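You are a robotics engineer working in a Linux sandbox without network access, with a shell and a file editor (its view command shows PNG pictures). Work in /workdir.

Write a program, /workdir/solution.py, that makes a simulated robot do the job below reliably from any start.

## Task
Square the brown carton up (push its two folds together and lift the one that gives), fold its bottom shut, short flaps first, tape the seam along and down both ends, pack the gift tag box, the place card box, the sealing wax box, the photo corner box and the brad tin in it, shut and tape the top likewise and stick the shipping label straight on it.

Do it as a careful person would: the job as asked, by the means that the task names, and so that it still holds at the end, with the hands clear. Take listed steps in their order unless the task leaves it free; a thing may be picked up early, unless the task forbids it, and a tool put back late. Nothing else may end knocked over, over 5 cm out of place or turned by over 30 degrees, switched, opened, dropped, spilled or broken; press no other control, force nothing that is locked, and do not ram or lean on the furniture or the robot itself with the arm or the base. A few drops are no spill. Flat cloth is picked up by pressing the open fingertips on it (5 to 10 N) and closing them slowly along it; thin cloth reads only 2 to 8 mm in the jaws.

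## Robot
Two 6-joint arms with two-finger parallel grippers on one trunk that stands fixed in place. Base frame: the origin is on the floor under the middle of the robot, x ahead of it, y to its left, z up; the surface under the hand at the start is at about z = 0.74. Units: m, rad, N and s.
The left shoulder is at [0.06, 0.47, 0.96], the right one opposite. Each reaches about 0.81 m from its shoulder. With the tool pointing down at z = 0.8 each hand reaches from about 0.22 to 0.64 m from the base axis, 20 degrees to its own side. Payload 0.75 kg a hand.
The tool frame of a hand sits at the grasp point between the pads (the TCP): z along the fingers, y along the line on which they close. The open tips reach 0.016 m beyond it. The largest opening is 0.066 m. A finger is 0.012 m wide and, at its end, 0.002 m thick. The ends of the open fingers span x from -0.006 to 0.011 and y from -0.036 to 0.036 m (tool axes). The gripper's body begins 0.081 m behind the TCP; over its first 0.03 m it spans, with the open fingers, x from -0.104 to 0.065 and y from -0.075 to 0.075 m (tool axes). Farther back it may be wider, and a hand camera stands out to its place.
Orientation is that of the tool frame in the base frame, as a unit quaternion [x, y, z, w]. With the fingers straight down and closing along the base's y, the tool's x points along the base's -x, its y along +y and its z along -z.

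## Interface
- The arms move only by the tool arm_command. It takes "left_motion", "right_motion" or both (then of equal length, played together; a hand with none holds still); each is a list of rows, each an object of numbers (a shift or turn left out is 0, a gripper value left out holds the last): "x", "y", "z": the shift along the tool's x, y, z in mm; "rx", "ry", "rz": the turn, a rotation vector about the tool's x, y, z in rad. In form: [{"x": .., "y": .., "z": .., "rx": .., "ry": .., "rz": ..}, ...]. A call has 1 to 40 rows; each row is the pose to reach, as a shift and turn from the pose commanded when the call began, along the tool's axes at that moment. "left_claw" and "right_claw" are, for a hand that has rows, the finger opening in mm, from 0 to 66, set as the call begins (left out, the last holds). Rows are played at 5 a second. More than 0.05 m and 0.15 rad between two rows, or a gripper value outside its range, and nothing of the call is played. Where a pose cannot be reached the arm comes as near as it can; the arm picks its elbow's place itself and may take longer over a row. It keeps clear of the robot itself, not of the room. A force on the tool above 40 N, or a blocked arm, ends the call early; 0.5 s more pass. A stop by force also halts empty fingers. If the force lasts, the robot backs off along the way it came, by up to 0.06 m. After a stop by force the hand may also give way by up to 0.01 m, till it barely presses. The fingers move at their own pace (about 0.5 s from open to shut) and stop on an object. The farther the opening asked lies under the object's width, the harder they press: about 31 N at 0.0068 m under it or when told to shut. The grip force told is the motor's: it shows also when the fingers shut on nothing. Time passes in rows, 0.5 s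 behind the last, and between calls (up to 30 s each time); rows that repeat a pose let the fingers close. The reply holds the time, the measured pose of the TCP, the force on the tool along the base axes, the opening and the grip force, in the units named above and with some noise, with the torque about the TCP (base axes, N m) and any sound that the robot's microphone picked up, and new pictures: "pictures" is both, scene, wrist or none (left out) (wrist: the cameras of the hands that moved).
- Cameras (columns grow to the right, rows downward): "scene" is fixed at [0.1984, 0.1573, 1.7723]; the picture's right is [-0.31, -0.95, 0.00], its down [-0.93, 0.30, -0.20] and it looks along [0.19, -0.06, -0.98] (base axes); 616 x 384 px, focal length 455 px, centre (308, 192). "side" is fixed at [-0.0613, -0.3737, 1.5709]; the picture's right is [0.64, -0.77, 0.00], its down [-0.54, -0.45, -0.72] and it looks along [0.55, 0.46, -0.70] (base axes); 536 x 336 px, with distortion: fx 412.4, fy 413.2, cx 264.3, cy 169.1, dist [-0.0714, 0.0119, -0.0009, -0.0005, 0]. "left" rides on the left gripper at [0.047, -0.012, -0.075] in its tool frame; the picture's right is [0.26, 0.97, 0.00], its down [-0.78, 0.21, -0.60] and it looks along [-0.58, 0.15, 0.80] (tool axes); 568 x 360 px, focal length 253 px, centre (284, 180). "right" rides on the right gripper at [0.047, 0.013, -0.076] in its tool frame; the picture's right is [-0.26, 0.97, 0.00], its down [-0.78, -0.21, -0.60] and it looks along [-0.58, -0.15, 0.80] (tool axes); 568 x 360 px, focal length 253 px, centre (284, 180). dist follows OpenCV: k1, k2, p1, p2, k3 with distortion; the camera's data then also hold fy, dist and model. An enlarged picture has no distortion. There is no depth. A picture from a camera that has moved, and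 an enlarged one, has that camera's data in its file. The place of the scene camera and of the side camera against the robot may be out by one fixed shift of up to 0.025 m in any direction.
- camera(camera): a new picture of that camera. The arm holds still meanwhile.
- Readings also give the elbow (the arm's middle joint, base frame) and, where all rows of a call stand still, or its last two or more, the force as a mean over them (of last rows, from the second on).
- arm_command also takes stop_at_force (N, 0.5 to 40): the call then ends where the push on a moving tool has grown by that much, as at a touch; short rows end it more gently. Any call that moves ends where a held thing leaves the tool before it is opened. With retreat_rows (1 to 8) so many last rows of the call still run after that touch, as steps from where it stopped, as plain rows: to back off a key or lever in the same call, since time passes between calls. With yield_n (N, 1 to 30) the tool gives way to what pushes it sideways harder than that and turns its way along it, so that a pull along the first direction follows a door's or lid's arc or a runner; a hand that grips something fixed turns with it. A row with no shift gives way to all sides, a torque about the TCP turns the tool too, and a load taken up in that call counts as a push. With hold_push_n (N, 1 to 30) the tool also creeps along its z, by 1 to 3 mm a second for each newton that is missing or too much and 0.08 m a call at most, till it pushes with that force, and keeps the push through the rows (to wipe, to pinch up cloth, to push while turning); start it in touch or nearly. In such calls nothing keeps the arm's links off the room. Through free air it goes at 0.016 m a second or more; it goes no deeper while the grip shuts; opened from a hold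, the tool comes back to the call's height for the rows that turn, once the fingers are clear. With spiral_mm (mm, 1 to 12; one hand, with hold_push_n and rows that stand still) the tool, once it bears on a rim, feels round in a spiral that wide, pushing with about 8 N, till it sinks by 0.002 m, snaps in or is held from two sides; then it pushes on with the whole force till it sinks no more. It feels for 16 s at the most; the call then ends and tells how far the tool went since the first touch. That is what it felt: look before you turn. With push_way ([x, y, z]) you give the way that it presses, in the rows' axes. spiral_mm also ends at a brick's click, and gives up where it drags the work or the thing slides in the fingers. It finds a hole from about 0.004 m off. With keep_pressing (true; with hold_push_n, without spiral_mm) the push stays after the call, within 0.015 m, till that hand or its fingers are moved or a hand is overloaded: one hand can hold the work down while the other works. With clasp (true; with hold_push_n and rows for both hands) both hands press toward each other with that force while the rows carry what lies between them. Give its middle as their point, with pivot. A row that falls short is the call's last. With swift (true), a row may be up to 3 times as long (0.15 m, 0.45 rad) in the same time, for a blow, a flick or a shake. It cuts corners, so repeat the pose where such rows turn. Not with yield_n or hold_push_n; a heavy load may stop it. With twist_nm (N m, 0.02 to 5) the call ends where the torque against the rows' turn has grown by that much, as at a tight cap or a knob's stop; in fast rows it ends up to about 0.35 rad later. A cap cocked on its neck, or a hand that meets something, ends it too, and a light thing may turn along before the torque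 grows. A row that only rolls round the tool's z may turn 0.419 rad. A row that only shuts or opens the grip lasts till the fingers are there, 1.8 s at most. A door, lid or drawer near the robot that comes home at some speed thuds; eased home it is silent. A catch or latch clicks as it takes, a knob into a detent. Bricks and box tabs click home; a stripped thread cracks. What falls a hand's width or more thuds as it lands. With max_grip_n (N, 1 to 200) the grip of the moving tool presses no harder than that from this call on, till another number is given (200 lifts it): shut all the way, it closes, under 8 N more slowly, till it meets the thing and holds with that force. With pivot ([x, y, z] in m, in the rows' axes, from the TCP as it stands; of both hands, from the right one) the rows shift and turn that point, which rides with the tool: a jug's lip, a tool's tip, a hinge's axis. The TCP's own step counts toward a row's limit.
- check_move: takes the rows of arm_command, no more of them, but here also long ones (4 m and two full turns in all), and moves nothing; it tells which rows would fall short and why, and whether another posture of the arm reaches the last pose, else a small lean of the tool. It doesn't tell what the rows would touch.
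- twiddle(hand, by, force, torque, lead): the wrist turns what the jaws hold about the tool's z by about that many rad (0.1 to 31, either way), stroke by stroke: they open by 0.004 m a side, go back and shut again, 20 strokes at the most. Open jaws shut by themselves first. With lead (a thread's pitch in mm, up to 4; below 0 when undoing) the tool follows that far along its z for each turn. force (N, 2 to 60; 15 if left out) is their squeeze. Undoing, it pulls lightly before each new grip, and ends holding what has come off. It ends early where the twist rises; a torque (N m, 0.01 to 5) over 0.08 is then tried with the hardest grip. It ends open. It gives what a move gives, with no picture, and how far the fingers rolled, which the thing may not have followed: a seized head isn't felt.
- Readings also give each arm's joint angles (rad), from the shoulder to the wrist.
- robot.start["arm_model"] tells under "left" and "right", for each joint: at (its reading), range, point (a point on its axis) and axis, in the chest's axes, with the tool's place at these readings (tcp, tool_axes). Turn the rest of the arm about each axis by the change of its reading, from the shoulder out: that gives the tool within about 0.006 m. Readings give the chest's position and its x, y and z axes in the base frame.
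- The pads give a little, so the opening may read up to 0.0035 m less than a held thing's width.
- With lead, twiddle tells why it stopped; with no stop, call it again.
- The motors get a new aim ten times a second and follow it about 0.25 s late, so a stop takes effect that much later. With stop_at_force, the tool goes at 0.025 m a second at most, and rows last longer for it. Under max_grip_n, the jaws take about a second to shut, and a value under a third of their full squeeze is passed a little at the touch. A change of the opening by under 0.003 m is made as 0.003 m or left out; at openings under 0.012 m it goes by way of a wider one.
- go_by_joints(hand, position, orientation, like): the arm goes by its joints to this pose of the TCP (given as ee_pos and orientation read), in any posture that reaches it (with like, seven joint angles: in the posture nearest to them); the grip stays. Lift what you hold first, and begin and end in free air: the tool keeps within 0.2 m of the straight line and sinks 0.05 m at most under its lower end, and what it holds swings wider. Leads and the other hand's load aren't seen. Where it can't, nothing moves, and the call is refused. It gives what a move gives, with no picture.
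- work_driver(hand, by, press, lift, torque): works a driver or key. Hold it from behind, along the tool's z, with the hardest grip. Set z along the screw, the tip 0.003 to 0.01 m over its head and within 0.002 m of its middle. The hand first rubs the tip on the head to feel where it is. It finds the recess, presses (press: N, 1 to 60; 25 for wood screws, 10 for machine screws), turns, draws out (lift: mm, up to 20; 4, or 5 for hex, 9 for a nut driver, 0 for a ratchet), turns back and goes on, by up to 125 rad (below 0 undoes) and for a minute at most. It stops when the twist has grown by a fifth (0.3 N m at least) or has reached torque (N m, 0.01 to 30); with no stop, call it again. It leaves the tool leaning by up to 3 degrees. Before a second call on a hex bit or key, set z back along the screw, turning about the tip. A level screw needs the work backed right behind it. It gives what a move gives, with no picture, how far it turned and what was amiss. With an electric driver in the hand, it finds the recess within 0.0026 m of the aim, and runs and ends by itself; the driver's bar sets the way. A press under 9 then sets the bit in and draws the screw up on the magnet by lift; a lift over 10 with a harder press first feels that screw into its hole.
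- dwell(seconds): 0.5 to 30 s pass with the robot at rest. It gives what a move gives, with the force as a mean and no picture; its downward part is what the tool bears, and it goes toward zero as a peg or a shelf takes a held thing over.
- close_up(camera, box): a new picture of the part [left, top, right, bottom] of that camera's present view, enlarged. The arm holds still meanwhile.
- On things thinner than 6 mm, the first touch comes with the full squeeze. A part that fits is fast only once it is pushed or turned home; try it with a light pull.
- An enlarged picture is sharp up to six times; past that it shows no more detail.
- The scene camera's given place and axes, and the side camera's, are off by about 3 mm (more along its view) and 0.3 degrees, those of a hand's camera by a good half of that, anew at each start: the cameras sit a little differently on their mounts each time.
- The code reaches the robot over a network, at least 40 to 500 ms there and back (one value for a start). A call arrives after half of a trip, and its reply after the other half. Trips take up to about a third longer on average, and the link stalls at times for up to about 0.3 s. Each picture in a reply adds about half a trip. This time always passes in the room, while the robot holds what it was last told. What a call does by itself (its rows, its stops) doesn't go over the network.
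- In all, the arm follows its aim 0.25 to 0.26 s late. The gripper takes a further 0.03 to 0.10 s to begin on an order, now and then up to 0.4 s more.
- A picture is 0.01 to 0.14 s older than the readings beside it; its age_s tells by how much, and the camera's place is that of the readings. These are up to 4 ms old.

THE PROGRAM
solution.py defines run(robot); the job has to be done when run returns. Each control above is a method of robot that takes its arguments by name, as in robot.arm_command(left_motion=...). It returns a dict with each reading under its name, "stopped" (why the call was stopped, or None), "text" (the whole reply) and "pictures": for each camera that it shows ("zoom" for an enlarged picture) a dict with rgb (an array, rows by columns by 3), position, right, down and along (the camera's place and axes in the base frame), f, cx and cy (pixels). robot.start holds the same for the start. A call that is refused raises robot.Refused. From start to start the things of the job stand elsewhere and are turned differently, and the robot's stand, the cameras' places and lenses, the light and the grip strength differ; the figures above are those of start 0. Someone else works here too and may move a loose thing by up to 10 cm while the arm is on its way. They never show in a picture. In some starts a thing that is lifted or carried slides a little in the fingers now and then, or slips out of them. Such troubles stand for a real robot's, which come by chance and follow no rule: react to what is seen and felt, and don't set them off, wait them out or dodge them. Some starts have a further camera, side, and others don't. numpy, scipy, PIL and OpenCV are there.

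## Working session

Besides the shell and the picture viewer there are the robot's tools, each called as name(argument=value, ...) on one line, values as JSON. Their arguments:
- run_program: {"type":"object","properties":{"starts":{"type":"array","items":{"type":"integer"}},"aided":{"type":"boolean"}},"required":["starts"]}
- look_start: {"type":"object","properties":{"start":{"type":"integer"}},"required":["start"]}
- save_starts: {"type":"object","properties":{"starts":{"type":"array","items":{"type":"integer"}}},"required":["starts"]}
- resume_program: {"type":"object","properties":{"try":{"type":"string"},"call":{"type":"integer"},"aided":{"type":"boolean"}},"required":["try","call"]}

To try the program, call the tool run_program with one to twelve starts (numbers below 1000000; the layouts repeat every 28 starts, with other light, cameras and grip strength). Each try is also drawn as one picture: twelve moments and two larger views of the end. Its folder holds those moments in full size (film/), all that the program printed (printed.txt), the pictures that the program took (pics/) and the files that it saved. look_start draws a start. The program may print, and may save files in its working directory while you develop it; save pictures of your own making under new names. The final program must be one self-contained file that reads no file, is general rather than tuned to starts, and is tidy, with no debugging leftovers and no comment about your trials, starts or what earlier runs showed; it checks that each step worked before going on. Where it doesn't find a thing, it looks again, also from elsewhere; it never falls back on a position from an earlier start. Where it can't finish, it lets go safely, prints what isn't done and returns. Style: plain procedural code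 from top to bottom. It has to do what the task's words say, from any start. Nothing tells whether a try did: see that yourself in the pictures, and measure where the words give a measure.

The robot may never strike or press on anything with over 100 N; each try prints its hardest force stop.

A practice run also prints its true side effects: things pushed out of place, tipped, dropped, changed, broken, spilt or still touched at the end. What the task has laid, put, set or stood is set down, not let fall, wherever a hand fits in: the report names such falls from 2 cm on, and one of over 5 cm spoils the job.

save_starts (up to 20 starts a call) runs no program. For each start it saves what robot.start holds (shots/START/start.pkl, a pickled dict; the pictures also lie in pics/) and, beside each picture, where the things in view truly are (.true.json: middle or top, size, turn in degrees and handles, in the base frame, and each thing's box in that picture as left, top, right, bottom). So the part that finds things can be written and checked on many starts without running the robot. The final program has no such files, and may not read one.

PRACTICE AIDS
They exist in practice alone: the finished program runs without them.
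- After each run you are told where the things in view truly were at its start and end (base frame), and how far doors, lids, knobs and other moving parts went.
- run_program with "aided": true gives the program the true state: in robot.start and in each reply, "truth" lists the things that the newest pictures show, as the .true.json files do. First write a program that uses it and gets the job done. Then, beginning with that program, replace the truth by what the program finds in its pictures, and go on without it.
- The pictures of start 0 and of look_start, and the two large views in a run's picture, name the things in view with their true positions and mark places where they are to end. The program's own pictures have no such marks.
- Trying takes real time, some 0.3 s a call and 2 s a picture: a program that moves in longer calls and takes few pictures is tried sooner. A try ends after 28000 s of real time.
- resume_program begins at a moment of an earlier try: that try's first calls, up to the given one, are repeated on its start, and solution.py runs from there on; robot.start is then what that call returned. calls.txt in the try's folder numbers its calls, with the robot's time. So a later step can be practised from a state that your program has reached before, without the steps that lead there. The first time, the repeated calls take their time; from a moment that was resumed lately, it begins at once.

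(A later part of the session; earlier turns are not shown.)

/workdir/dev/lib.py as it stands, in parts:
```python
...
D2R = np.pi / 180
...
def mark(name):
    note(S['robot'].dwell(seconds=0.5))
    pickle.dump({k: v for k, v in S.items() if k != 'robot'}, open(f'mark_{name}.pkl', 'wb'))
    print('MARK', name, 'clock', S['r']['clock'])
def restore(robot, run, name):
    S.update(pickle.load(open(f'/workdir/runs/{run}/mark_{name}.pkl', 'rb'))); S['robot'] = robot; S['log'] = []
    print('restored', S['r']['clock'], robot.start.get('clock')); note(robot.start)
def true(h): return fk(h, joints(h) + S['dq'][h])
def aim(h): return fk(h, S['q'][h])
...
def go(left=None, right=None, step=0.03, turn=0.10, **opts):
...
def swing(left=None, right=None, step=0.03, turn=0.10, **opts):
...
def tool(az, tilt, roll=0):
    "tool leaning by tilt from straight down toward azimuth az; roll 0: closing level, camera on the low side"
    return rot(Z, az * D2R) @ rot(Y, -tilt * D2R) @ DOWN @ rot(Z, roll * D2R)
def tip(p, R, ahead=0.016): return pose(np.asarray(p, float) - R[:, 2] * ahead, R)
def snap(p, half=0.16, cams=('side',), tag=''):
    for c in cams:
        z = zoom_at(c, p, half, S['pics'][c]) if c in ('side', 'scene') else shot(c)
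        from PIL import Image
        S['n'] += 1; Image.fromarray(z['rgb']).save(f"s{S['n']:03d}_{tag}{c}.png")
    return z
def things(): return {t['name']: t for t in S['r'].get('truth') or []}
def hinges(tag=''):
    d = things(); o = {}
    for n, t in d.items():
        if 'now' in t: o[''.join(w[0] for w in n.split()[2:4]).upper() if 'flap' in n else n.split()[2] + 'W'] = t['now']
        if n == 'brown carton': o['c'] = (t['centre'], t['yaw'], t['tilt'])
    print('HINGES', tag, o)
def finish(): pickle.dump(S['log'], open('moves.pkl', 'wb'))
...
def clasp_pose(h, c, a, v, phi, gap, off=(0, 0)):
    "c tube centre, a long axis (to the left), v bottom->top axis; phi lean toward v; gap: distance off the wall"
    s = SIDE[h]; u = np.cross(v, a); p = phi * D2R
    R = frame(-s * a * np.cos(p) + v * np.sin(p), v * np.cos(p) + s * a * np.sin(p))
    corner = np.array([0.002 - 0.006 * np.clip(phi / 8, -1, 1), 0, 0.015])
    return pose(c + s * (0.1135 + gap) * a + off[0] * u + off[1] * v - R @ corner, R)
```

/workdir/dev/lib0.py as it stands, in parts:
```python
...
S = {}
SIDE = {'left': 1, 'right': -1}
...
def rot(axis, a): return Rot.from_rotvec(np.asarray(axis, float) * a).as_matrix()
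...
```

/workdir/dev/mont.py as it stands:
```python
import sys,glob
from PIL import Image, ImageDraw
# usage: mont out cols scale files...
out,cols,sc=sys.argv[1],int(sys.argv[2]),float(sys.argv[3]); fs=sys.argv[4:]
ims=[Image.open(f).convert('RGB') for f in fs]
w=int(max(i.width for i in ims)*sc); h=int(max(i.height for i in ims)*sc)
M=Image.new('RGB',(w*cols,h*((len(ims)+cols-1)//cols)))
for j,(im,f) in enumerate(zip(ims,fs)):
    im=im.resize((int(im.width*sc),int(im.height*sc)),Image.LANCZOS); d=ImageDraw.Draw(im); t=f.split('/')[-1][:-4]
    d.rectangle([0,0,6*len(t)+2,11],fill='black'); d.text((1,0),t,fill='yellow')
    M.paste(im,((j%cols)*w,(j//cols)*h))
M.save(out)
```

resume_program(try="023_start5", call=42, aided=true)

```text
start 5: the program ran to its end; ended at 117 s after 27 calls; force stops 0; side effects: none; picture: runs/030_start5/film.png
truly, at the start (base frame, m): brown carton middle [0.43, 0.09, 0.742], turned -90.0 degrees; gift tag box middle [0.52, 0.39, 0.759], turned -93.0 degrees; brown carton inside top [0.388, 0.09, 0.818], turned -90.0 degrees; place card box middle [0.52, 0.3, 0.76], turned -87.0 degrees; sealing wax box middle [0.385, 0.39, 0.757], turned -87.0 degrees; photo corner box middle [0.41, 0.3, 0.758], turned -93.0 degrees; brad tin middle [0.33, 0.3, 0.756], turned -90.0 degrees; shipping label middle [0.414, -0.425, 0.815], turned -90.0 degrees; brown carton back bottom flap middle [0.344, -0.06, 0.751], turned to 0.0 degrees (shut 90.0, open 0.0); brown carton back wall middle [0.43, -0.06, 0.751], turned to 178.0 degrees (shut 90.0, open 0.0); order tray middle [0.435, 0.345, 0.745], turned -90.0 degrees; brown carton front bottom flap middle [0.344, 0.09, 0.742], turned to 0.0 degrees (shut 90.0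, open 0.0); brown carton back top flap middle [0.517, -0.06, 0.751], turned to 0.0 degrees (shut 90.0, open 0.0); brown carton left bottom flap middle [0.348, 0.125, 0.748], turned to 0.0 degrees (shut 90.0, open 0.0); brown carton left wall middle [0.43, 0.125, 0.748], turned to 2.0 degrees (shut 90.0, open 0.0); blue tape gun middle [0.446, -0.265, 0.769], turned 0.0 degrees
truly, at the end (base frame, m): brown carton middle [0.457, 0.071, 0.742], turned -89.0 degrees; gift tag box middle [0.52, 0.39, 0.759], turned -93.0 degrees; place card box middle [0.52, 0.3, 0.76], turned -87.0 degrees; sealing wax box middle [0.385, 0.39, 0.757], turned -87.0 degrees; photo corner box middle [0.41, 0.3, 0.758], turned -93.0 degrees; brad tin middle [0.33, 0.3, 0.756], turned -90.0 degrees; shipping label middle [0.414, -0.425, 0.815], turned -90.0 degrees; brown carton left wall middle [0.454, 0.178, 0.819], turned to 86.2 degrees (shut 90.0, open 0.0); brown carton right wall middle [0.459, -0.046, 0.818], turned to 86.2 degrees (shut 90.0, open 0.0); brown carton right bottom flap middle [0.377, -0.047, 0.818], turned to -0.0 degrees (shut 90.0, open 0.0); brown carton left bottom flap middle [0.372, 0.176, 0.819], turned to -0.0 degrees (shut 90.0, open 0.0); brown carton left top flap middle [0.537, 0.18, 0.819], turned to -0.0 degrees (shut 90.0, open 0.0); brown carton right top flap middle [0.542, -0.044, 0.818], turned to -0.0 degrees (shut 90.0, open 0.0); brown carton back wall middle [0.457, 0.061, 0.895], turned to 93.8 degrees (shut 90.0, open 0.0); brown carton back bottom flap middle [0.371, 0.06, 0.895], turned to 0.0 degrees (shut 90.0, open 0.0); brown carton back top flap middle [0.543, 0.063, 0.895], turned to 0.0 degrees (shut 90.0, open 0.0)
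truly, parts that move: brown carton back bottom flap turns from 90 (shut) to 0 (open) degrees: 0 at the start, 0 to 0 on the way, 0 at the end; brown carton back wall turns from 90 (shut) to 0 (open) degrees: 178 at the start, 89.1 to 178 on the way, 93.8 at the end; brown carton front bottom flap turns from 90 (shut) to 0 (open) degrees: 0 at the start, 0 to 0 on the way, 0 at the end; brown carton back top flap turns from 90 (shut) to 0 (open) degrees: 0 at the start, 0 to 0 on the way, 0 at the end; brown carton left bottom flap turns from 90 (shut) to 0 (open) degrees: 0 at the start, 0 to 0 on the way, -0 at the end; brown carton left wall turns from 90 (shut) to 0 (open) degrees: 2 at the start, 2 to 90.9 on the way, 86.2 at the end; brown carton right wall turns from 90 (shut) to 0 (open) degrees: 89.9 at the start, 62 to 90.9 on the way, 86.2 at the end; brown carton left top flap turns from 90 (shut) to 0 (open) degrees: -0 at the start, -0 to -0 on the way, -0 at the end
restored 83.5 83.5
(46, 0) [0.457, 0.065, 0.749] 2 [ 9. 11.  1.] [  9. -10.  -4.] [np.float64(-0.0), np.float64(-0.0)]
(46, 10) [0.455, 0.071, 0.743] 1 [ 8. 10.  1.] [  9. -11.  -2.] [np.float64(-0.18), np.float64(-0.18)]
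(46, 14) [0.455, 0.071, 0.743] 1 [ 7. 11. -0.] [  8. -10.  -2.] [np.float64(-0.25), np.float64(-0.25)]
(46, 18) [0.45, 0.089, 0.762] 10 [3. 5. 2.] [ 4. -7. -5.] [np.float64(-0.32), np.float64(-0.32)]
(46, 22) [0.451, 0.09, 0.764] 12 [-0.  1.  2.] [ 2. -1. -2.] [np.float64(-0.38), np.float64(-0.38)]
(46, 30) [0.451, 0.093, 0.762] 11 [2. 1. 3.] [ 2. -1. -2.] [np.float64(-0.5), np.float64(-0.51)]
(46, 45) [0.451, 0.098, 0.76] 10 [2. 1. 3.] [ 2. -1. -2.] [np.float64(-0.71), np.float64(-0.71)]
(0, 0) [0.461, 0.073, 0.742] 0 [ 9. 11.  1.] [ 12. -11.   1.] [np.float64(-0.0), np.float64(0.0)]
```

```bash
cd /workdir; cat > solution.py <<'E'
import sys; sys.path.insert(0, '/workdir/dev')
from lib import *
def run(robot):
    restore(robot, '023_start5', 'clasp')
    c0 = np.array([0.453, 0.063, 0.8185]); cam = [0.45, 0.05, 0.86]
    def both(c, t, phi, gap=-0.009):
        return {h: clasp_pose(h, c + 0.035 * Z - 0.008 * X, Y, rot(Y, t * D2R) @ X, phi, gap) for h in SIDE}
    def look(t):
        snap(cam, 0.17); d = things()['brown carton']; print(t, d['centre'], d['yaw'], np.round((true('right') - aim('right'))[:3, 3] * 1000), [t['now'] for n, t in things().items() if n.endswith('t wall')][:1]); return d
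    go(**both(c0, 0, 35, 0.04), step=0.01); go(**both(c0 + 0.12 * Z, 0, 35, 0.08))
    for w, tilt in ((0, 35), (40, 35), (0, 52)):
        R = tool(90, tilt, 0); p = np.array([0.445, 0.0, 0.8975])
        go(right=tip(p + 0.04 * Z, R), right_claw=w)
        go(right=tip(p - 0.002 * Z, R), step=0.005); look((w, tilt))
        go(right=tip(p - 0.002 * Z + 0.02 * Y, R), step=0.005); look('dragged y')
        go(right=tip(p - 0.002 * Z, R), step=0.005)
        go(right=tip(p - 0.002 * Z - 0.015 * X, R), step=0.005); look('dragged x')
        go(right=tip(p + 0.04 * Z, R))
    finish()
E
```

```text
(no output)
```

resume_program(try="023_start5", call=42, aided=true)

```text
start 5: the program ran to its end; ended at 124 s after 29 calls; force stops 0; side effects: none; picture: runs/031_start5/film.png
truly, at the start (base frame, m): brown carton middle [0.43, 0.09, 0.742], turned -90.0 degrees; gift tag box middle [0.52, 0.39, 0.759], turned -93.0 degrees; brown carton inside top [0.388, 0.09, 0.818], turned -90.0 degrees; place card box middle [0.52, 0.3, 0.76], turned -87.0 degrees; sealing wax box middle [0.385, 0.39, 0.757], turned -87.0 degrees; photo corner box middle [0.41, 0.3, 0.758], turned -93.0 degrees; brad tin middle [0.33, 0.3, 0.756], turned -90.0 degrees; shipping label middle [0.414, -0.425, 0.815], turned -90.0 degrees; brown carton back bottom flap middle [0.344, -0.06, 0.751], turned to 0.0 degrees (shut 90.0, open 0.0); brown carton back wall middle [0.43, -0.06, 0.751], turned to 178.0 degrees (shut 90.0, open 0.0); order tray middle [0.435, 0.345, 0.745], turned -90.0 degrees; brown carton front bottom flap middle [0.344, 0.09, 0.742], turned to 0.0 degrees (shut 90.0, open 0.0); brown carton back top flap middle [0.517, -0.06, 0.751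], turned to 0.0 degrees (shut 90.0, open 0.0); brown carton left bottom flap middle [0.348, 0.125, 0.748], turned to 0.0 degrees (shut 90.0, open 0.0); brown carton left wall middle [0.43, 0.125, 0.748], turned to 2.0 degrees (shut 90.0, open 0.0); blue tape gun middle [0.446, -0.265, 0.769], turned 0.0 degrees
truly, at the end (base frame, m): brown carton middle [0.438, 0.062, 0.742], turned -95.0 degrees; gift tag box middle [0.52, 0.39, 0.759], turned -93.0 degrees; place card box middle [0.52, 0.3, 0.76], turned -87.0 degrees; sealing wax box middle [0.385, 0.39, 0.757], turned -87.0 degrees; photo corner box middle [0.41, 0.3, 0.758], turned -93.0 degrees; brad tin middle [0.33, 0.3, 0.756], turned -90.0 degrees; shipping label middle [0.414, -0.425, 0.815], turned -90.0 degrees; brown carton back wall middle [0.433, -0.003, 0.881], turned to 115.7 degrees (shut 90.0, open 0.0); brown carton back top flap middle [0.519, -0.01, 0.881], turned to 0.0 degrees (shut 90.0, open 0.0); brown carton back bottom flap middle [0.347, 0.005, 0.881], turned to 0.0 degrees (shut 90.0, open 0.0); brown carton right wall middle [0.426, -0.082, 0.811], turned to 64.3 degrees (shut 90.0, open 0.0); brown carton right top flap middle [0.508, -0.089, 0.81], turned to -0.0 degrees (shut 90.0, open 0.0); brown carton right bottom flap middle [0.344, -0.075, 0.81], turned to -0.0 degrees (shut 90.0, open 0.0); brown carton left wall middle [0.445, 0.141, 0.812], turned to 64.3 degrees (shut 90.0, open 0.0); brown carton left top flap middle [0.527, 0.133, 0.812], turned to -0.0 degrees (shut 90.0, open 0.0); brown carton left bottom flap middle [0.363, 0.148, 0.812], turned to -0.0 degrees (shut 90.0, open 0.0)
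truly, parts that move: brown carton back bottom flap turns from 90 (shut) to 0 (open) degrees: 0 at the start, 0 to 0 on the way, 0 at the end; brown carton back wall turns from 90 (shut) to 0 (open) degrees: 178 at the start, 82 to 178 on the way, 115.7 at the end; brown carton front bottom flap turns from 90 (shut) to 0 (open) degrees: 0 at the start, 0 to 0 on the way, 0 at the end; brown carton back top flap turns from 90 (shut) to 0 (open) degrees: 0 at the start, 0 to 0 on the way, 0 at the end; brown carton left bottom flap turns from 90 (shut) to 0 (open) degrees: 0 at the start, 0 to 0 on the way, -0 at the end; brown carton left wall turns from 90 (shut) to 0 (open) degrees: 2 at the start, 2 to 98 on the way, 64.3 at the end; brown carton right wall turns from 90 (shut) to 0 (open) degrees: 89.9 at the start, 64.3 to 98 on the way, 64.3 at the end; brown carton left top flap turns from 90 (shut) to 0 (open) degrees: -0 at the start, -0 to -0 on the way, -0 at the end
restored 83.5 83.5
JOINT JUMP right 0.5485707462735747
(0, 35) [0.45, 0.064, 0.742] -90.0 [-1.  4.  6.] [91.3]
dragged y [0.45, 0.064, 0.742] -90.0 [-1.  2.  5.] [98.0]
dragged x [0.444, 0.063, 0.743] -92.0 [ 4. -0.  8.] [90.2]
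(40, 35) [0.444, 0.063, 0.742] -92.0 [-0.  2.  7.] [91.2]
dragged y [0.444, 0.063, 0.742] -92.0 [0. 1. 5.] [97.9]
dragged x [0.438, 0.062, 0.742] -95.0 [ 3. -0.  7.] [90.4]
(0, 52) [0.438, 0.062, 0.742] -95.0 [ 2. -2. -0.] [69.7]
dragged y [0.438, 0.062, 0.742] -95.0 [-1.  1. -1.] [68.1]
dragged x [0.438, 0.062, 0.742] -95.0 [-1.  0. -2.] [64.3]
```

```bash
cd /workdir
cat > solution.py <<'E'
import sys; sys.path.insert(0, '/workdir/dev')
from lib import *
def run(robot):
    restore(robot, '023_start5', 'clasp')
    c0 = np.array([0.453, 0.063, 0.8185]); cam = [0.43, 0.05, 0.88]
    def both(c, t, gap=-0.008, phi=10):
        return {h: clasp_pose(h, c - 0.007 * X * (gap < 0), Y, rot(Y, t * D2R) @ X, phi, gap, (0.035, 0)) for h in SIDE}
    def look(t):
        snap(cam, 0.2); d = things()['brown carton']; print(t, d['centre'], d['tilt'], d['yaw'], *[np.round((true(h) - aim(h))[:3, 3] * 1000) for h in SIDE]); return d
    c1 = np.array([0.43, 0.02, 0.90]); c2 = np.array([0.42, 0.02, 0.74 + 0.124])
    go(**both(c0, 0, 0.012, 35), step=0.005); go(**both(c0, 0, 0.012)); go(**both(c0, 0), step=0.005)
    w = [both(c0 + 0.04 * Z, 0)] + [both(c0 + 0.04 * Z + (c1 - c0 - 0.04 * Z) * min(1, t / 30), t) for t in range(5, 91, 5)]
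    go(**{h: [v[h] for v in w] for h in SIDE}, step=0.015); look('turned')
    go(**both(c2, 90), step=0.008); look('down'); hinges()
    go(**both(c2, 90, 0.03), step=0.008); go(**both(c2 + 0.1 * Z, 90, 0.1)); snap(cam, 0.25); hinges()
    mark('stand')
    finish()
E
```

```text
(no output)
```

resume_program(try="023_start5", call=42, aided=true)

```text
start 5: the program ran to its end; ended at 102 s after 11 calls; force stops 0; side effects: none; picture: runs/032_start5/film.png
truly, at the start (base frame, m): brown carton middle [0.43, 0.09, 0.742], turned -90.0 degrees; gift tag box middle [0.52, 0.39, 0.759], turned -93.0 degrees; brown carton inside top [0.388, 0.09, 0.818], turned -90.0 degrees; place card box middle [0.52, 0.3, 0.76], turned -87.0 degrees; sealing wax box middle [0.385, 0.39, 0.757], turned -87.0 degrees; photo corner box middle [0.41, 0.3, 0.758], turned -93.0 degrees; brad tin middle [0.33, 0.3, 0.756], turned -90.0 degrees; shipping label middle [0.414, -0.425, 0.815], turned -90.0 degrees; brown carton back bottom flap middle [0.344, -0.06, 0.751], turned to 0.0 degrees (shut 90.0, open 0.0); brown carton back wall middle [0.43, -0.06, 0.751], turned to 178.0 degrees (shut 90.0, open 0.0); order tray middle [0.435, 0.345, 0.745], turned -90.0 degrees; brown carton front bottom flap middle [0.344, 0.09, 0.742], turned to 0.0 degrees (shut 90.0, open 0.0); brown carton back top flap middle [0.517, -0.06, 0.751], turned to 0.0 degrees (shut 90.0, open 0.0); brown carton left bottom flap middle [0.348, 0.125, 0.748], turned to 0.0 degrees (shut 90.0, open 0.0); brown carton left wall middle [0.43, 0.125, 0.748], turned to 2.0 degrees (shut 90.0, open 0.0); blue tape gun middle [0.446, -0.265, 0.769], turned 0.0 degrees
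truly, at the end (base frame, m): brown carton middle [0.347, 0.022, 0.864], turned -90.0 degrees; gift tag box middle [0.52, 0.39, 0.759], turned -93.0 degrees; brown carton inside top [0.424, 0.022, 0.906], turned -90.0 degrees; place card box middle [0.52, 0.3, 0.76], turned -87.0 degrees; sealing wax box middle [0.385, 0.39, 0.757], turned -87.0 degrees; photo corner box middle [0.41, 0.3, 0.758], turned -93.0 degrees; brad tin middle [0.33, 0.3, 0.756], turned -90.0 degrees; shipping label middle [0.414, -0.425, 0.815], turned -90.0 degrees; brown carton right bottom flap middle [0.424, -0.091, 0.946], turned to -0.0 degrees (shut 90.0, open 0.0); brown carton left bottom flap middle [0.423, 0.133, 0.946], turned to -0.0 degrees (shut 90.0, open 0.0); brown carton right wall middle [0.425, -0.091, 0.864], turned to 89.0 degrees (shut 90.0, open 0.0); brown carton left wall middle [0.423, 0.133, 0.864], turned to 89.0 degrees (shut 90.0, open 0.0); blue tape gun middle [0.453, -0.243, 0.769], turned -10.0 degrees; brown carton right top flap middle [0.424, -0.091, 0.782], turned to -0.0 degrees (shut 90.0, open 0.0); brown carton left top flap middle [0.423, 0.133, 0.782], turned to -0.0 degrees (shut 90.0, open 0.0); brown carton back bottom flap middle [0.501, 0.021, 0.95], turned to 0.0 degrees (shut 90.0, open 0.0)
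truly, parts that move: brown carton back bottom flap turns from 90 (shut) to 0 (open) degrees: 0 at the start, 0 to 0 on the way, 0 at the end; brown carton back wall turns from 90 (shut) to 0 (open) degrees: 178 at the start, 90 to 178 on the way, 91 at the end; brown carton front bottom flap turns from 90 (shut) to 0 (open) degrees: 0 at the start, 0 to 0 on the way, 0 at the end; brown carton back top flap turns from 90 (shut) to 0 (open) degrees: 0 at the start, 0 to 0 on the way, 0 at the end; brown carton left bottom flap turns from 90 (shut) to 0 (open) degrees: 0 at the start, 0 to 0 on the way, -0 at the end; brown carton left wall turns from 90 (shut) to 0 (open) degrees: 2 at the start, 2 to 90 on the way, 89 at the end; brown carton right wall turns from 90 (shut) to 0 (open) degrees: 89.9 at the start, 89 to 90 on the way, 89 at the end; brown carton left top flap turns from 90 (shut) to 0 (open) degrees: -0 at the start, -0 to -0 on the way, -0 at the end
restored 83.5 83.5
turned [0.361, 0.02, 0.901] 89 -90.0 [ 5.  9. -4.] [ 7. -9. -4.]
down [0.351, 0.022, 0.866] 89 -90.0 [ 6.  9. -3.] [ 7. -9. -3.]
HINGES  {'c': ([0.351, 0.022, 0.866], -90.0, 89), 'rightW': 89.0, 'leftW': 89.0, 'LT': -0.0, 'RT': -0.0, 'RB': -0.0, 'LB': -0.0, 'backW': 91.0, 'BT': 0.0}
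HINGES  {'c': ([0.347, 0.022, 0.864], -90.0, 90), 'RB': -0.0, 'LB': -0.0, 'rightW': 89.0, 'leftW': 89.0, 'RT': -0.0, 'LT': -0.0, 'BB': 0.0}
MARK stand clock 102.2
```

```bash
cd /workdir; d=$(ls -d runs/* | tail -1); grep dwell $d/calls.txt | tail -1; python3 dev/mont.py tmp/m.png 3 0.8 $d/s0*.png
```

```text
53 102.2 s dwell
```

View /workdir/tmp/m.png

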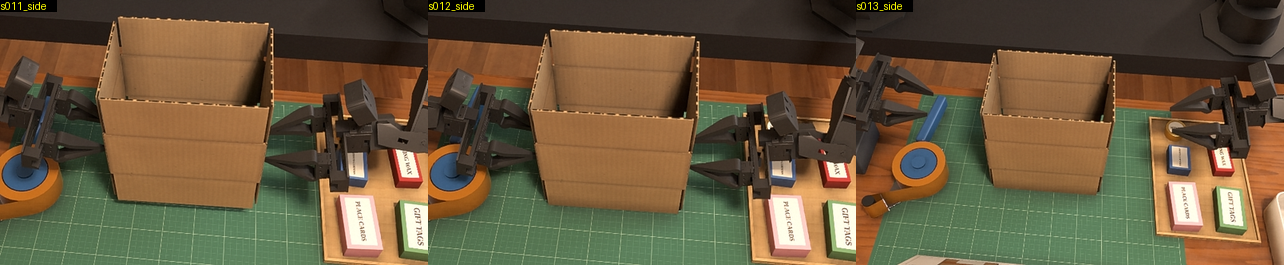

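```bash
cd /workdir
cat >> dev/lib.py <<'E'
def flaps(tag='', end='bottom'):
    d = things(); c = d.get('brown carton', {})
    print(tag, {n.split()[2][0].upper(): t['now'] for n, t in d.items() if n.endswith(end + ' flap')}, 'wall', [t['now'] for n, t in d.items() if n.endswith(('left wall', 'right wall'))][:1], c.get('centre'), c.get('yaw'), c.get('tilt'), S['r']['clock'])
E
cat > solution.py <<'E'
import sys; sys.path.insert(0, '/workdir/dev')
from lib import *
def run(robot):
    restore(robot, '032_start5', 'stand')
    c = np.array([0.424, 0.022, 0.911]); cam = [0.43, 0.02, 0.92]
    def both(b, r=0.028, t=0.006, tilt=25):
        b *= D2R
        return {h: tip(c + s * Y * (0.110 - r * np.sin(b) + t * np.cos(b)) + Z * (r * np.cos(b) + t * np.sin(b)), tool(-90 * s, tilt, 0)) for h, s in SIDE.items()}
    def arc(bs):
        w = [both(b) for b in bs]; go(**{h: [v[h] for v in w] for h in SIDE}, step=0.008)
    swing(**both(0, 0.06, 0.07), left_claw=0, right_claw=0)
    go(**both(0, 0.028, 0.02))
    for top in (45, 90, 110, 130, 150):
        arc(range(0, top + 1, 5)); snap(cam, 0.17); flaps(f'at {top}')
        arc(range(top, -1, -10)); snap(cam, 0.17); flaps(f'rel')
    mark('short')
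    finish()
E
```

```text
(no output)
```

resume_program(try="032_start5", call=53, aided=true)

```text
start 5: the program ran to its end; ended at 161 s after 23 calls; force stops 0; side effects: none; picture: runs/033_start5/film.png
truly, at the start (base frame, m): brown carton middle [0.43, 0.09, 0.742], turned -90.0 degrees; gift tag box middle [0.52, 0.39, 0.759], turned -93.0 degrees; brown carton inside top [0.388, 0.09, 0.818], turned -90.0 degrees; place card box middle [0.52, 0.3, 0.76], turned -87.0 degrees; sealing wax box middle [0.385, 0.39, 0.757], turned -87.0 degrees; photo corner box middle [0.41, 0.3, 0.758], turned -93.0 degrees; brad tin middle [0.33, 0.3, 0.756], turned -90.0 degrees; shipping label middle [0.414, -0.425, 0.815], turned -90.0 degrees; brown carton back bottom flap middle [0.344, -0.06, 0.751], turned to 0.0 degrees (shut 90.0, open 0.0); brown carton back wall middle [0.43, -0.06, 0.751], turned to 178.0 degrees (shut 90.0, open 0.0); order tray middle [0.435, 0.345, 0.745], turned -90.0 degrees; brown carton front bottom flap middle [0.344, 0.09, 0.742], turned to 0.0 degrees (shut 90.0, open 0.0); brown carton back top flap middle [0.517, -0.06, 0.751], turned to 0.0 degrees (shut 90.0, open 0.0); brown carton left bottom flap middle [0.348, 0.125, 0.748], turned to 0.0 degrees (shut 90.0, open 0.0); brown carton left wall middle [0.43, 0.125, 0.748], turned to 2.0 degrees (shut 90.0, open 0.0); blue tape gun middle [0.446, -0.265, 0.769], turned 0.0 degrees
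truly, at the end (base frame, m): brown carton middle [0.346, 0.026, 0.864], turned -89.0 degrees; gift tag box middle [0.52, 0.39, 0.759], turned -93.0 degrees; brown carton inside top [0.423, 0.028, 0.906], turned -89.0 degrees; place card box middle [0.52, 0.3, 0.76], turned -87.0 degrees; sealing wax box middle [0.385, 0.39, 0.757], turned -87.0 degrees; photo corner box middle [0.41, 0.3, 0.758], turned -93.0 degrees; brad tin middle [0.33, 0.3, 0.756], turned -90.0 degrees; shipping label middle [0.414, -0.425, 0.815], turned -90.0 degrees; brown carton right bottom flap middle [0.425, -0.052, 0.923], turned to 67.3 degrees (shut 90.0, open 0.0); brown carton left bottom flap middle [0.42, 0.1, 0.921], turned to 70.2 degrees (shut 90.0, open 0.0); brown carton right wall middle [0.424, -0.088, 0.864], turned to 87.4 degrees (shut 90.0, open 0.0); brown carton left wall middle [0.421, 0.136, 0.864], turned to 87.4 degrees (shut 90.0, open 0.0); brown carton back bottom flap middle [0.5, 0.022, 0.95], turned to -0.3 degrees (shut 90.0, open 0.0); brown carton front bottom flap middle [0.346, 0.026, 0.95], turned to -0.6 degrees (shut 90.0, open 0.0); brown carton back wall middle [0.5, 0.022, 0.864], turned to 92.6 degrees (shut 90.0, open 0.0); brown carton right top flap middle [0.424, -0.088, 0.782], turned to -0.0 degrees (shut 90.0, open 0.0)
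truly, parts that move: brown carton back bottom flap turns from 90 (shut) to 0 (open) degrees: 0 at the start, -0.3 to 0 on the way, -0.3 at the end; brown carton back wall turns from 90 (shut) to 0 (open) degrees: 178 at the start, 90 to 178 on the way, 92.6 at the end; brown carton front bottom flap turns from 90 (shut) to 0 (open) degrees: 0 at the start, -0.6 to 0.3 on the way, -0.6 at the end; brown carton back top flap turns from 90 (shut) to 0 (open) degrees: 0 at the start, 0 to 0 on the way, 0 at the end; brown carton left bottom flap turns from 90 (shut) to 0 (open) degrees: 0 at the start, 0 to 130.7 on the way, 70.2 at the end; brown carton left wall turns from 90 (shut) to 0 (open) degrees: 2 at the start, 2 to 90 on the way, 87.4 at the end; brown carton right wall turns from 90 (shut) to 0 (open) degrees: 89.9 at the start, 87.4 to 90 on the way, 87.4 at the end; brown carton left top flap turns from 90 (shut) to 0 (open) degrees: -0 at the start, -0 to -0 on the way, -0 at the end
restored 102.2 102.2
at 45 {'R': 22.9, 'L': 19.7, 'B': 0.0, 'F': 0.3} wall [88.8] [0.347, 0.024, 0.864] -90.0 90 114.9
rel {'R': 8.6, 'L': 6.8, 'B': 0.0, 'F': 0.3} wall [88.8] [0.346, 0.024, 0.864] -90.0 90 117.2
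at 90 {'R': 62.7, 'L': 64.7, 'B': 0.0, 'F': 0.3} wall [88.7] [0.347, 0.025, 0.864] -90.0 90 122.4
rel {'R': 30.8, 'L': 31.9, 'B': 0.0, 'F': 0.3} wall [88.3] [0.342, 0.025, 0.864] -89.0 90 125.7
at 110 {'R': 81.4, 'L': 81.7, 'B': 0.0, 'F': 0.3} wall [88.0] [0.348, 0.026, 0.864] -90.0 90 131.6
rel {'R': 41.9, 'L': 42.1, 'B': 0.0, 'F': 0.3} wall [87.8] [0.345, 0.026, 0.864] -89.0 90 135.4
at 130 {'R': 103.4, 'L': 107.4, 'B': 0.0, 'F': 0.3} wall [87.4] [0.347, 0.026, 0.864] -89.0 90 142.2
rel {'R': 54.5, 'L': 56.8, 'B': 0.0, 'F': 0.3} wall [87.4] [0.346, 0.026, 0.864] -89.0 90 146.3
at 150 {'L': 130.7, 'R': 123.4, 'B': -0.3, 'F': -0.6} wall [87.4] [0.346, 0.027, 0.864] -89.0 90 154.0
rel {'R': 67.3, 'L': 70.2, 'B': -0.3, 'F': -0.6} wall [87.4] [0.346, 0.026, 0.864] -89.0 90 158.6
MARK short clock 160.4
```

```bash
cd /workdir; d=$(ls -d runs/* | tail -1); grep dwell $d/calls.txt | tail -1; python3 dev/mont.py tmp/m.png 4 0.7 $(ls $d/s0*.png | tail -8)
```

```text
76 160.4 s dwell
```

View /workdir/tmp/m.png

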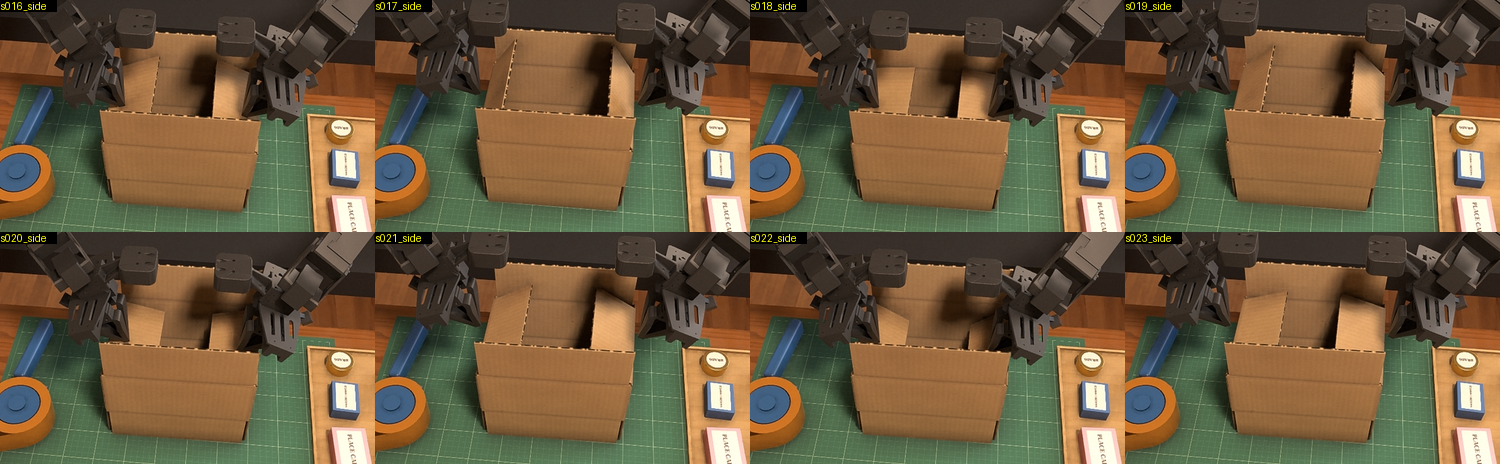

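```bash
cd /workdir; ls; cat dev/lib0.py
```

```text
__pycache__
dev
mk
pics
runs
shots
solution.py
start0
tmp
import numpy as np, json, pickle, os
import cv2
from scipy.spatial.transform import Rotation as Rot
np.set_printoptions(precision=4, suppress=True, linewidth=200)
S = {}
SIDE = {'left': 1, 'right': -1}
X, Y, Z = np.eye(3)
LIM = np.array([[-3.054, 3.054], [-1.815, 1.221], [0.035, 3.106], [-3.054, 3.054], [-1.832, 2.199], [-3.054, 3.054]])
R0 = np.array([[0, 0, 1.], [0, 1, 0], [-1, 0, 0]])
def rot(axis, a): return Rot.from_rotvec(np.asarray(axis, float) * a).as_matrix()
def unit(v): v = np.asarray(v, float); return v / np.linalg.norm(v)
def rotvec(R): return Rot.from_matrix(R).as_rotvec()
def frame(z, x):
    z = unit(z); x = unit(np.asarray(x, float) - z * (z @ x)); return np.c_[x, np.cross(z, x), z]
def pose(p, R):
    T = np.eye(4); T[:3, :3] = R; T[:3, 3] = p; return T
def inv(T): return pose(-T[:3, :3].T @ T[:3, 3], T[:3, :3].T)
def fk(hand, q):
    m = -SIDE[hand]
    A = rot(Z, m * q[0]); sh = np.array([0.06, 0.47 * SIDE[hand], 0.96])
    e = sh + A @ rot(Y, q[1] - 1.3748) @ X * 0.3058
    B = A @ rot(Y, q[1] + q[2] - np.pi / 2)
    w = e + B @ X * 0.3
    R = B @ rot(X, m * q[3]) @ rot(Y, q[4]) @ rot(X, m * q[5]) @ R0
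    return pose(w + R[:, 2] * 0.1998, R)
def ik(hand, T, flip=False):
    m = -SIDE[hand]
    d = T[:3, 3] - T[:3, 2] * 0.1998 - np.array([0.06, 0.47 * SIDE[hand], 0.96])
    yaw = np.arctan2(d[1], d[0]); r = np.linalg.norm(d); el = np.arctan2(d[2], np.hypot(d[0], d[1]))
    if r > 0.6057 or r < 0.02: return None
    a = np.arccos((0.3058 ** 2 + r * r - 0.09) / (2 * 0.3058 * r)); b = np.arccos((0.09 + r * r - 0.3058 ** 2) / (0.6 * r))
    q1 = 1.3748 - (el + a); q2 = np.pi / 2 - (el - b) - q1
    M = (rot(Z, yaw) @ rot(Y, q1 + q2 - np.pi / 2)).T @ T[:3, :3] @ R0.T
    s = -1 if flip else 1
    q4 = s * np.arccos(np.clip(M[0, 0], -1, 1))
    q3 = np.arctan2(s * M[1, 0], -s * M[2, 0]); q5 = np.arctan2(s * M[0, 1], s * M[0, 2])
    return np.array([m * yaw, q1, q2, m * q3, q4, m * q5])
def margin(q): return -9 if q is None else min((q - LIM[:, 0]).min(), (LIM[:, 1] - q).min())
def note(r):
    S['r'] = dict(S.get('r', {}), **r); return r
def joints(hand): return np.delete(np.array(S['r'][hand + '_joint angles']), 2)
def read(hand): return pose(S['r'][hand + '_ee_pos'], Rot.from_quat(S['r'][hand + '_orientation']).as_matrix())
def force(hand): return np.array(S['r'][hand + '_wrist_force'])
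def begin(robot):
    S['robot'] = robot; note(robot.start)
    S['cmd'] = {h: read(h) for h in SIDE}
def between(A, B, t):
    return pose(A[:3, 3] + t * (B[:3, 3] - A[:3, 3]), A[:3, :3] @ rot(rotvec(A[:3, :3].T @ B[:3, :3]), t))
def row(A, B):
    D = inv(A) @ B
    return dict(zip(('x', 'y', 'z', 'rx', 'ry', 'rz'), [float(v) for v in np.r_[D[:3, 3] * 1000, rotvec(D[:3, :3])]]))
def move(left=None, right=None, step=0.03, turn=0.12, hold=0, **opts):
    ways = {h: ([w] if isinstance(w, np.ndarray) else list(w)) for h, w in (('left', left), ('right', right)) if w is not None}
    n = max(len(w) for w in ways.values())
    ways = {h: [S['cmd'][h]] + w + [w[-1]] * (n - len(w)) for h, w in ways.items()}
    dense = {h: [] for h in ways}
    for i in range(n):
        k = 1
        for w in ways.values():
            D = inv(w[i]) @ w[i + 1]
            k = max(k, int(np.ceil(max(np.linalg.norm(D[:3, 3]) / step, np.linalg.norm(rotvec(D[:3, :3])) / turn) - 1e-6)))
        for h, w in ways.items():
            dense[h] += [between(w[i], w[i + 1], (j + 1) / k) for j in range(k)]
    for h in dense: dense[h] += [dense[h][-1]] * hold
    total = len(next(iter(dense.values())))
    for a in range(0, total, 40):
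        args = {h + '_motion': [row(S['cmd'][h], T) for T in d[a:a + 40]] for h, d in dense.items()}
        r = note(S['robot'].arm_command(**args, **opts))
        for h, d in dense.items(): S['cmd'][h] = read(h) if r['stopped'] else d[a:a + 40][-1]
        if r['stopped']:
            print('STOPPED', r['stopped']); break
    return r
def jump(hand, T, flip=False):
    q = ik(hand, T, flip)
    kw = {} if q is None else dict(like=[float(v) for v in np.insert(q, 2, 0)])
    r = note(S['robot'].go_by_joints(hand=hand, position=[float(v) for v in T[:3, 3]], orientation=[float(v) for v in Rot.from_matrix(T[:3, :3]).as_quat()], **kw))
    S['cmd'][hand] = T.copy()
    if r['stopped']: print('STOPPED', r['stopped']); S['cmd'][hand] = read(hand)
    return r
def project(pic, p):
    d = np.asarray(p, float) - pic['position']; z = d @ pic['along']
    return np.stack([pic['cx'] + pic['f'] * (d @ pic['right']) / z, pic['cy'] + pic['f'] * (d @ pic['down']) / z], -1)
def shot(cam): return note(S['robot'].camera(camera=cam))['pictures'][cam]
def zoom(cam, box): return note(S['robot'].close_up(camera=cam, box=[int(b) for b in box]))['pictures']['zoom']
def zoom_at(cam, p, half, pic):
    u = project(pic, p); H, W = pic['rgb'].shape[:2]
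    w = half * pic['f'] / ((np.asarray(p) - pic['position']) @ pic['along'])
    return zoom(cam, [max(0, u[0] - w * 1.6), max(0, u[1] - w), min(W, u[0] + w * 1.6), min(H, u[1] + w)])
CAM = {'left': pose([0.047, -0.012, -0.075], frame([-0.58, 0.15, 0.80], [0.26, 0.97, 0])), 'right': pose([0.047, 0.013, -0.076], frame([-0.58, -0.15, 0.80], [-0.26, 0.97, 0]))}
DOWN = frame(-Z, -X)
def report(tag, hand):
    D = inv(S['cmd'][hand]) @ read(hand)
    print(tag, hand, 'pos', read(hand)[:3, 3], 'err mm', np.round((read(hand)[:3, 3] - S['cmd'][hand][:3, 3]) * 1000, 1), 'deg', np.round(np.degrees(rotvec(D[:3, :3])), 1), 'F', force(hand), 'w', S['r'][hand + '_width'], 't', S['r']['clock'])
```

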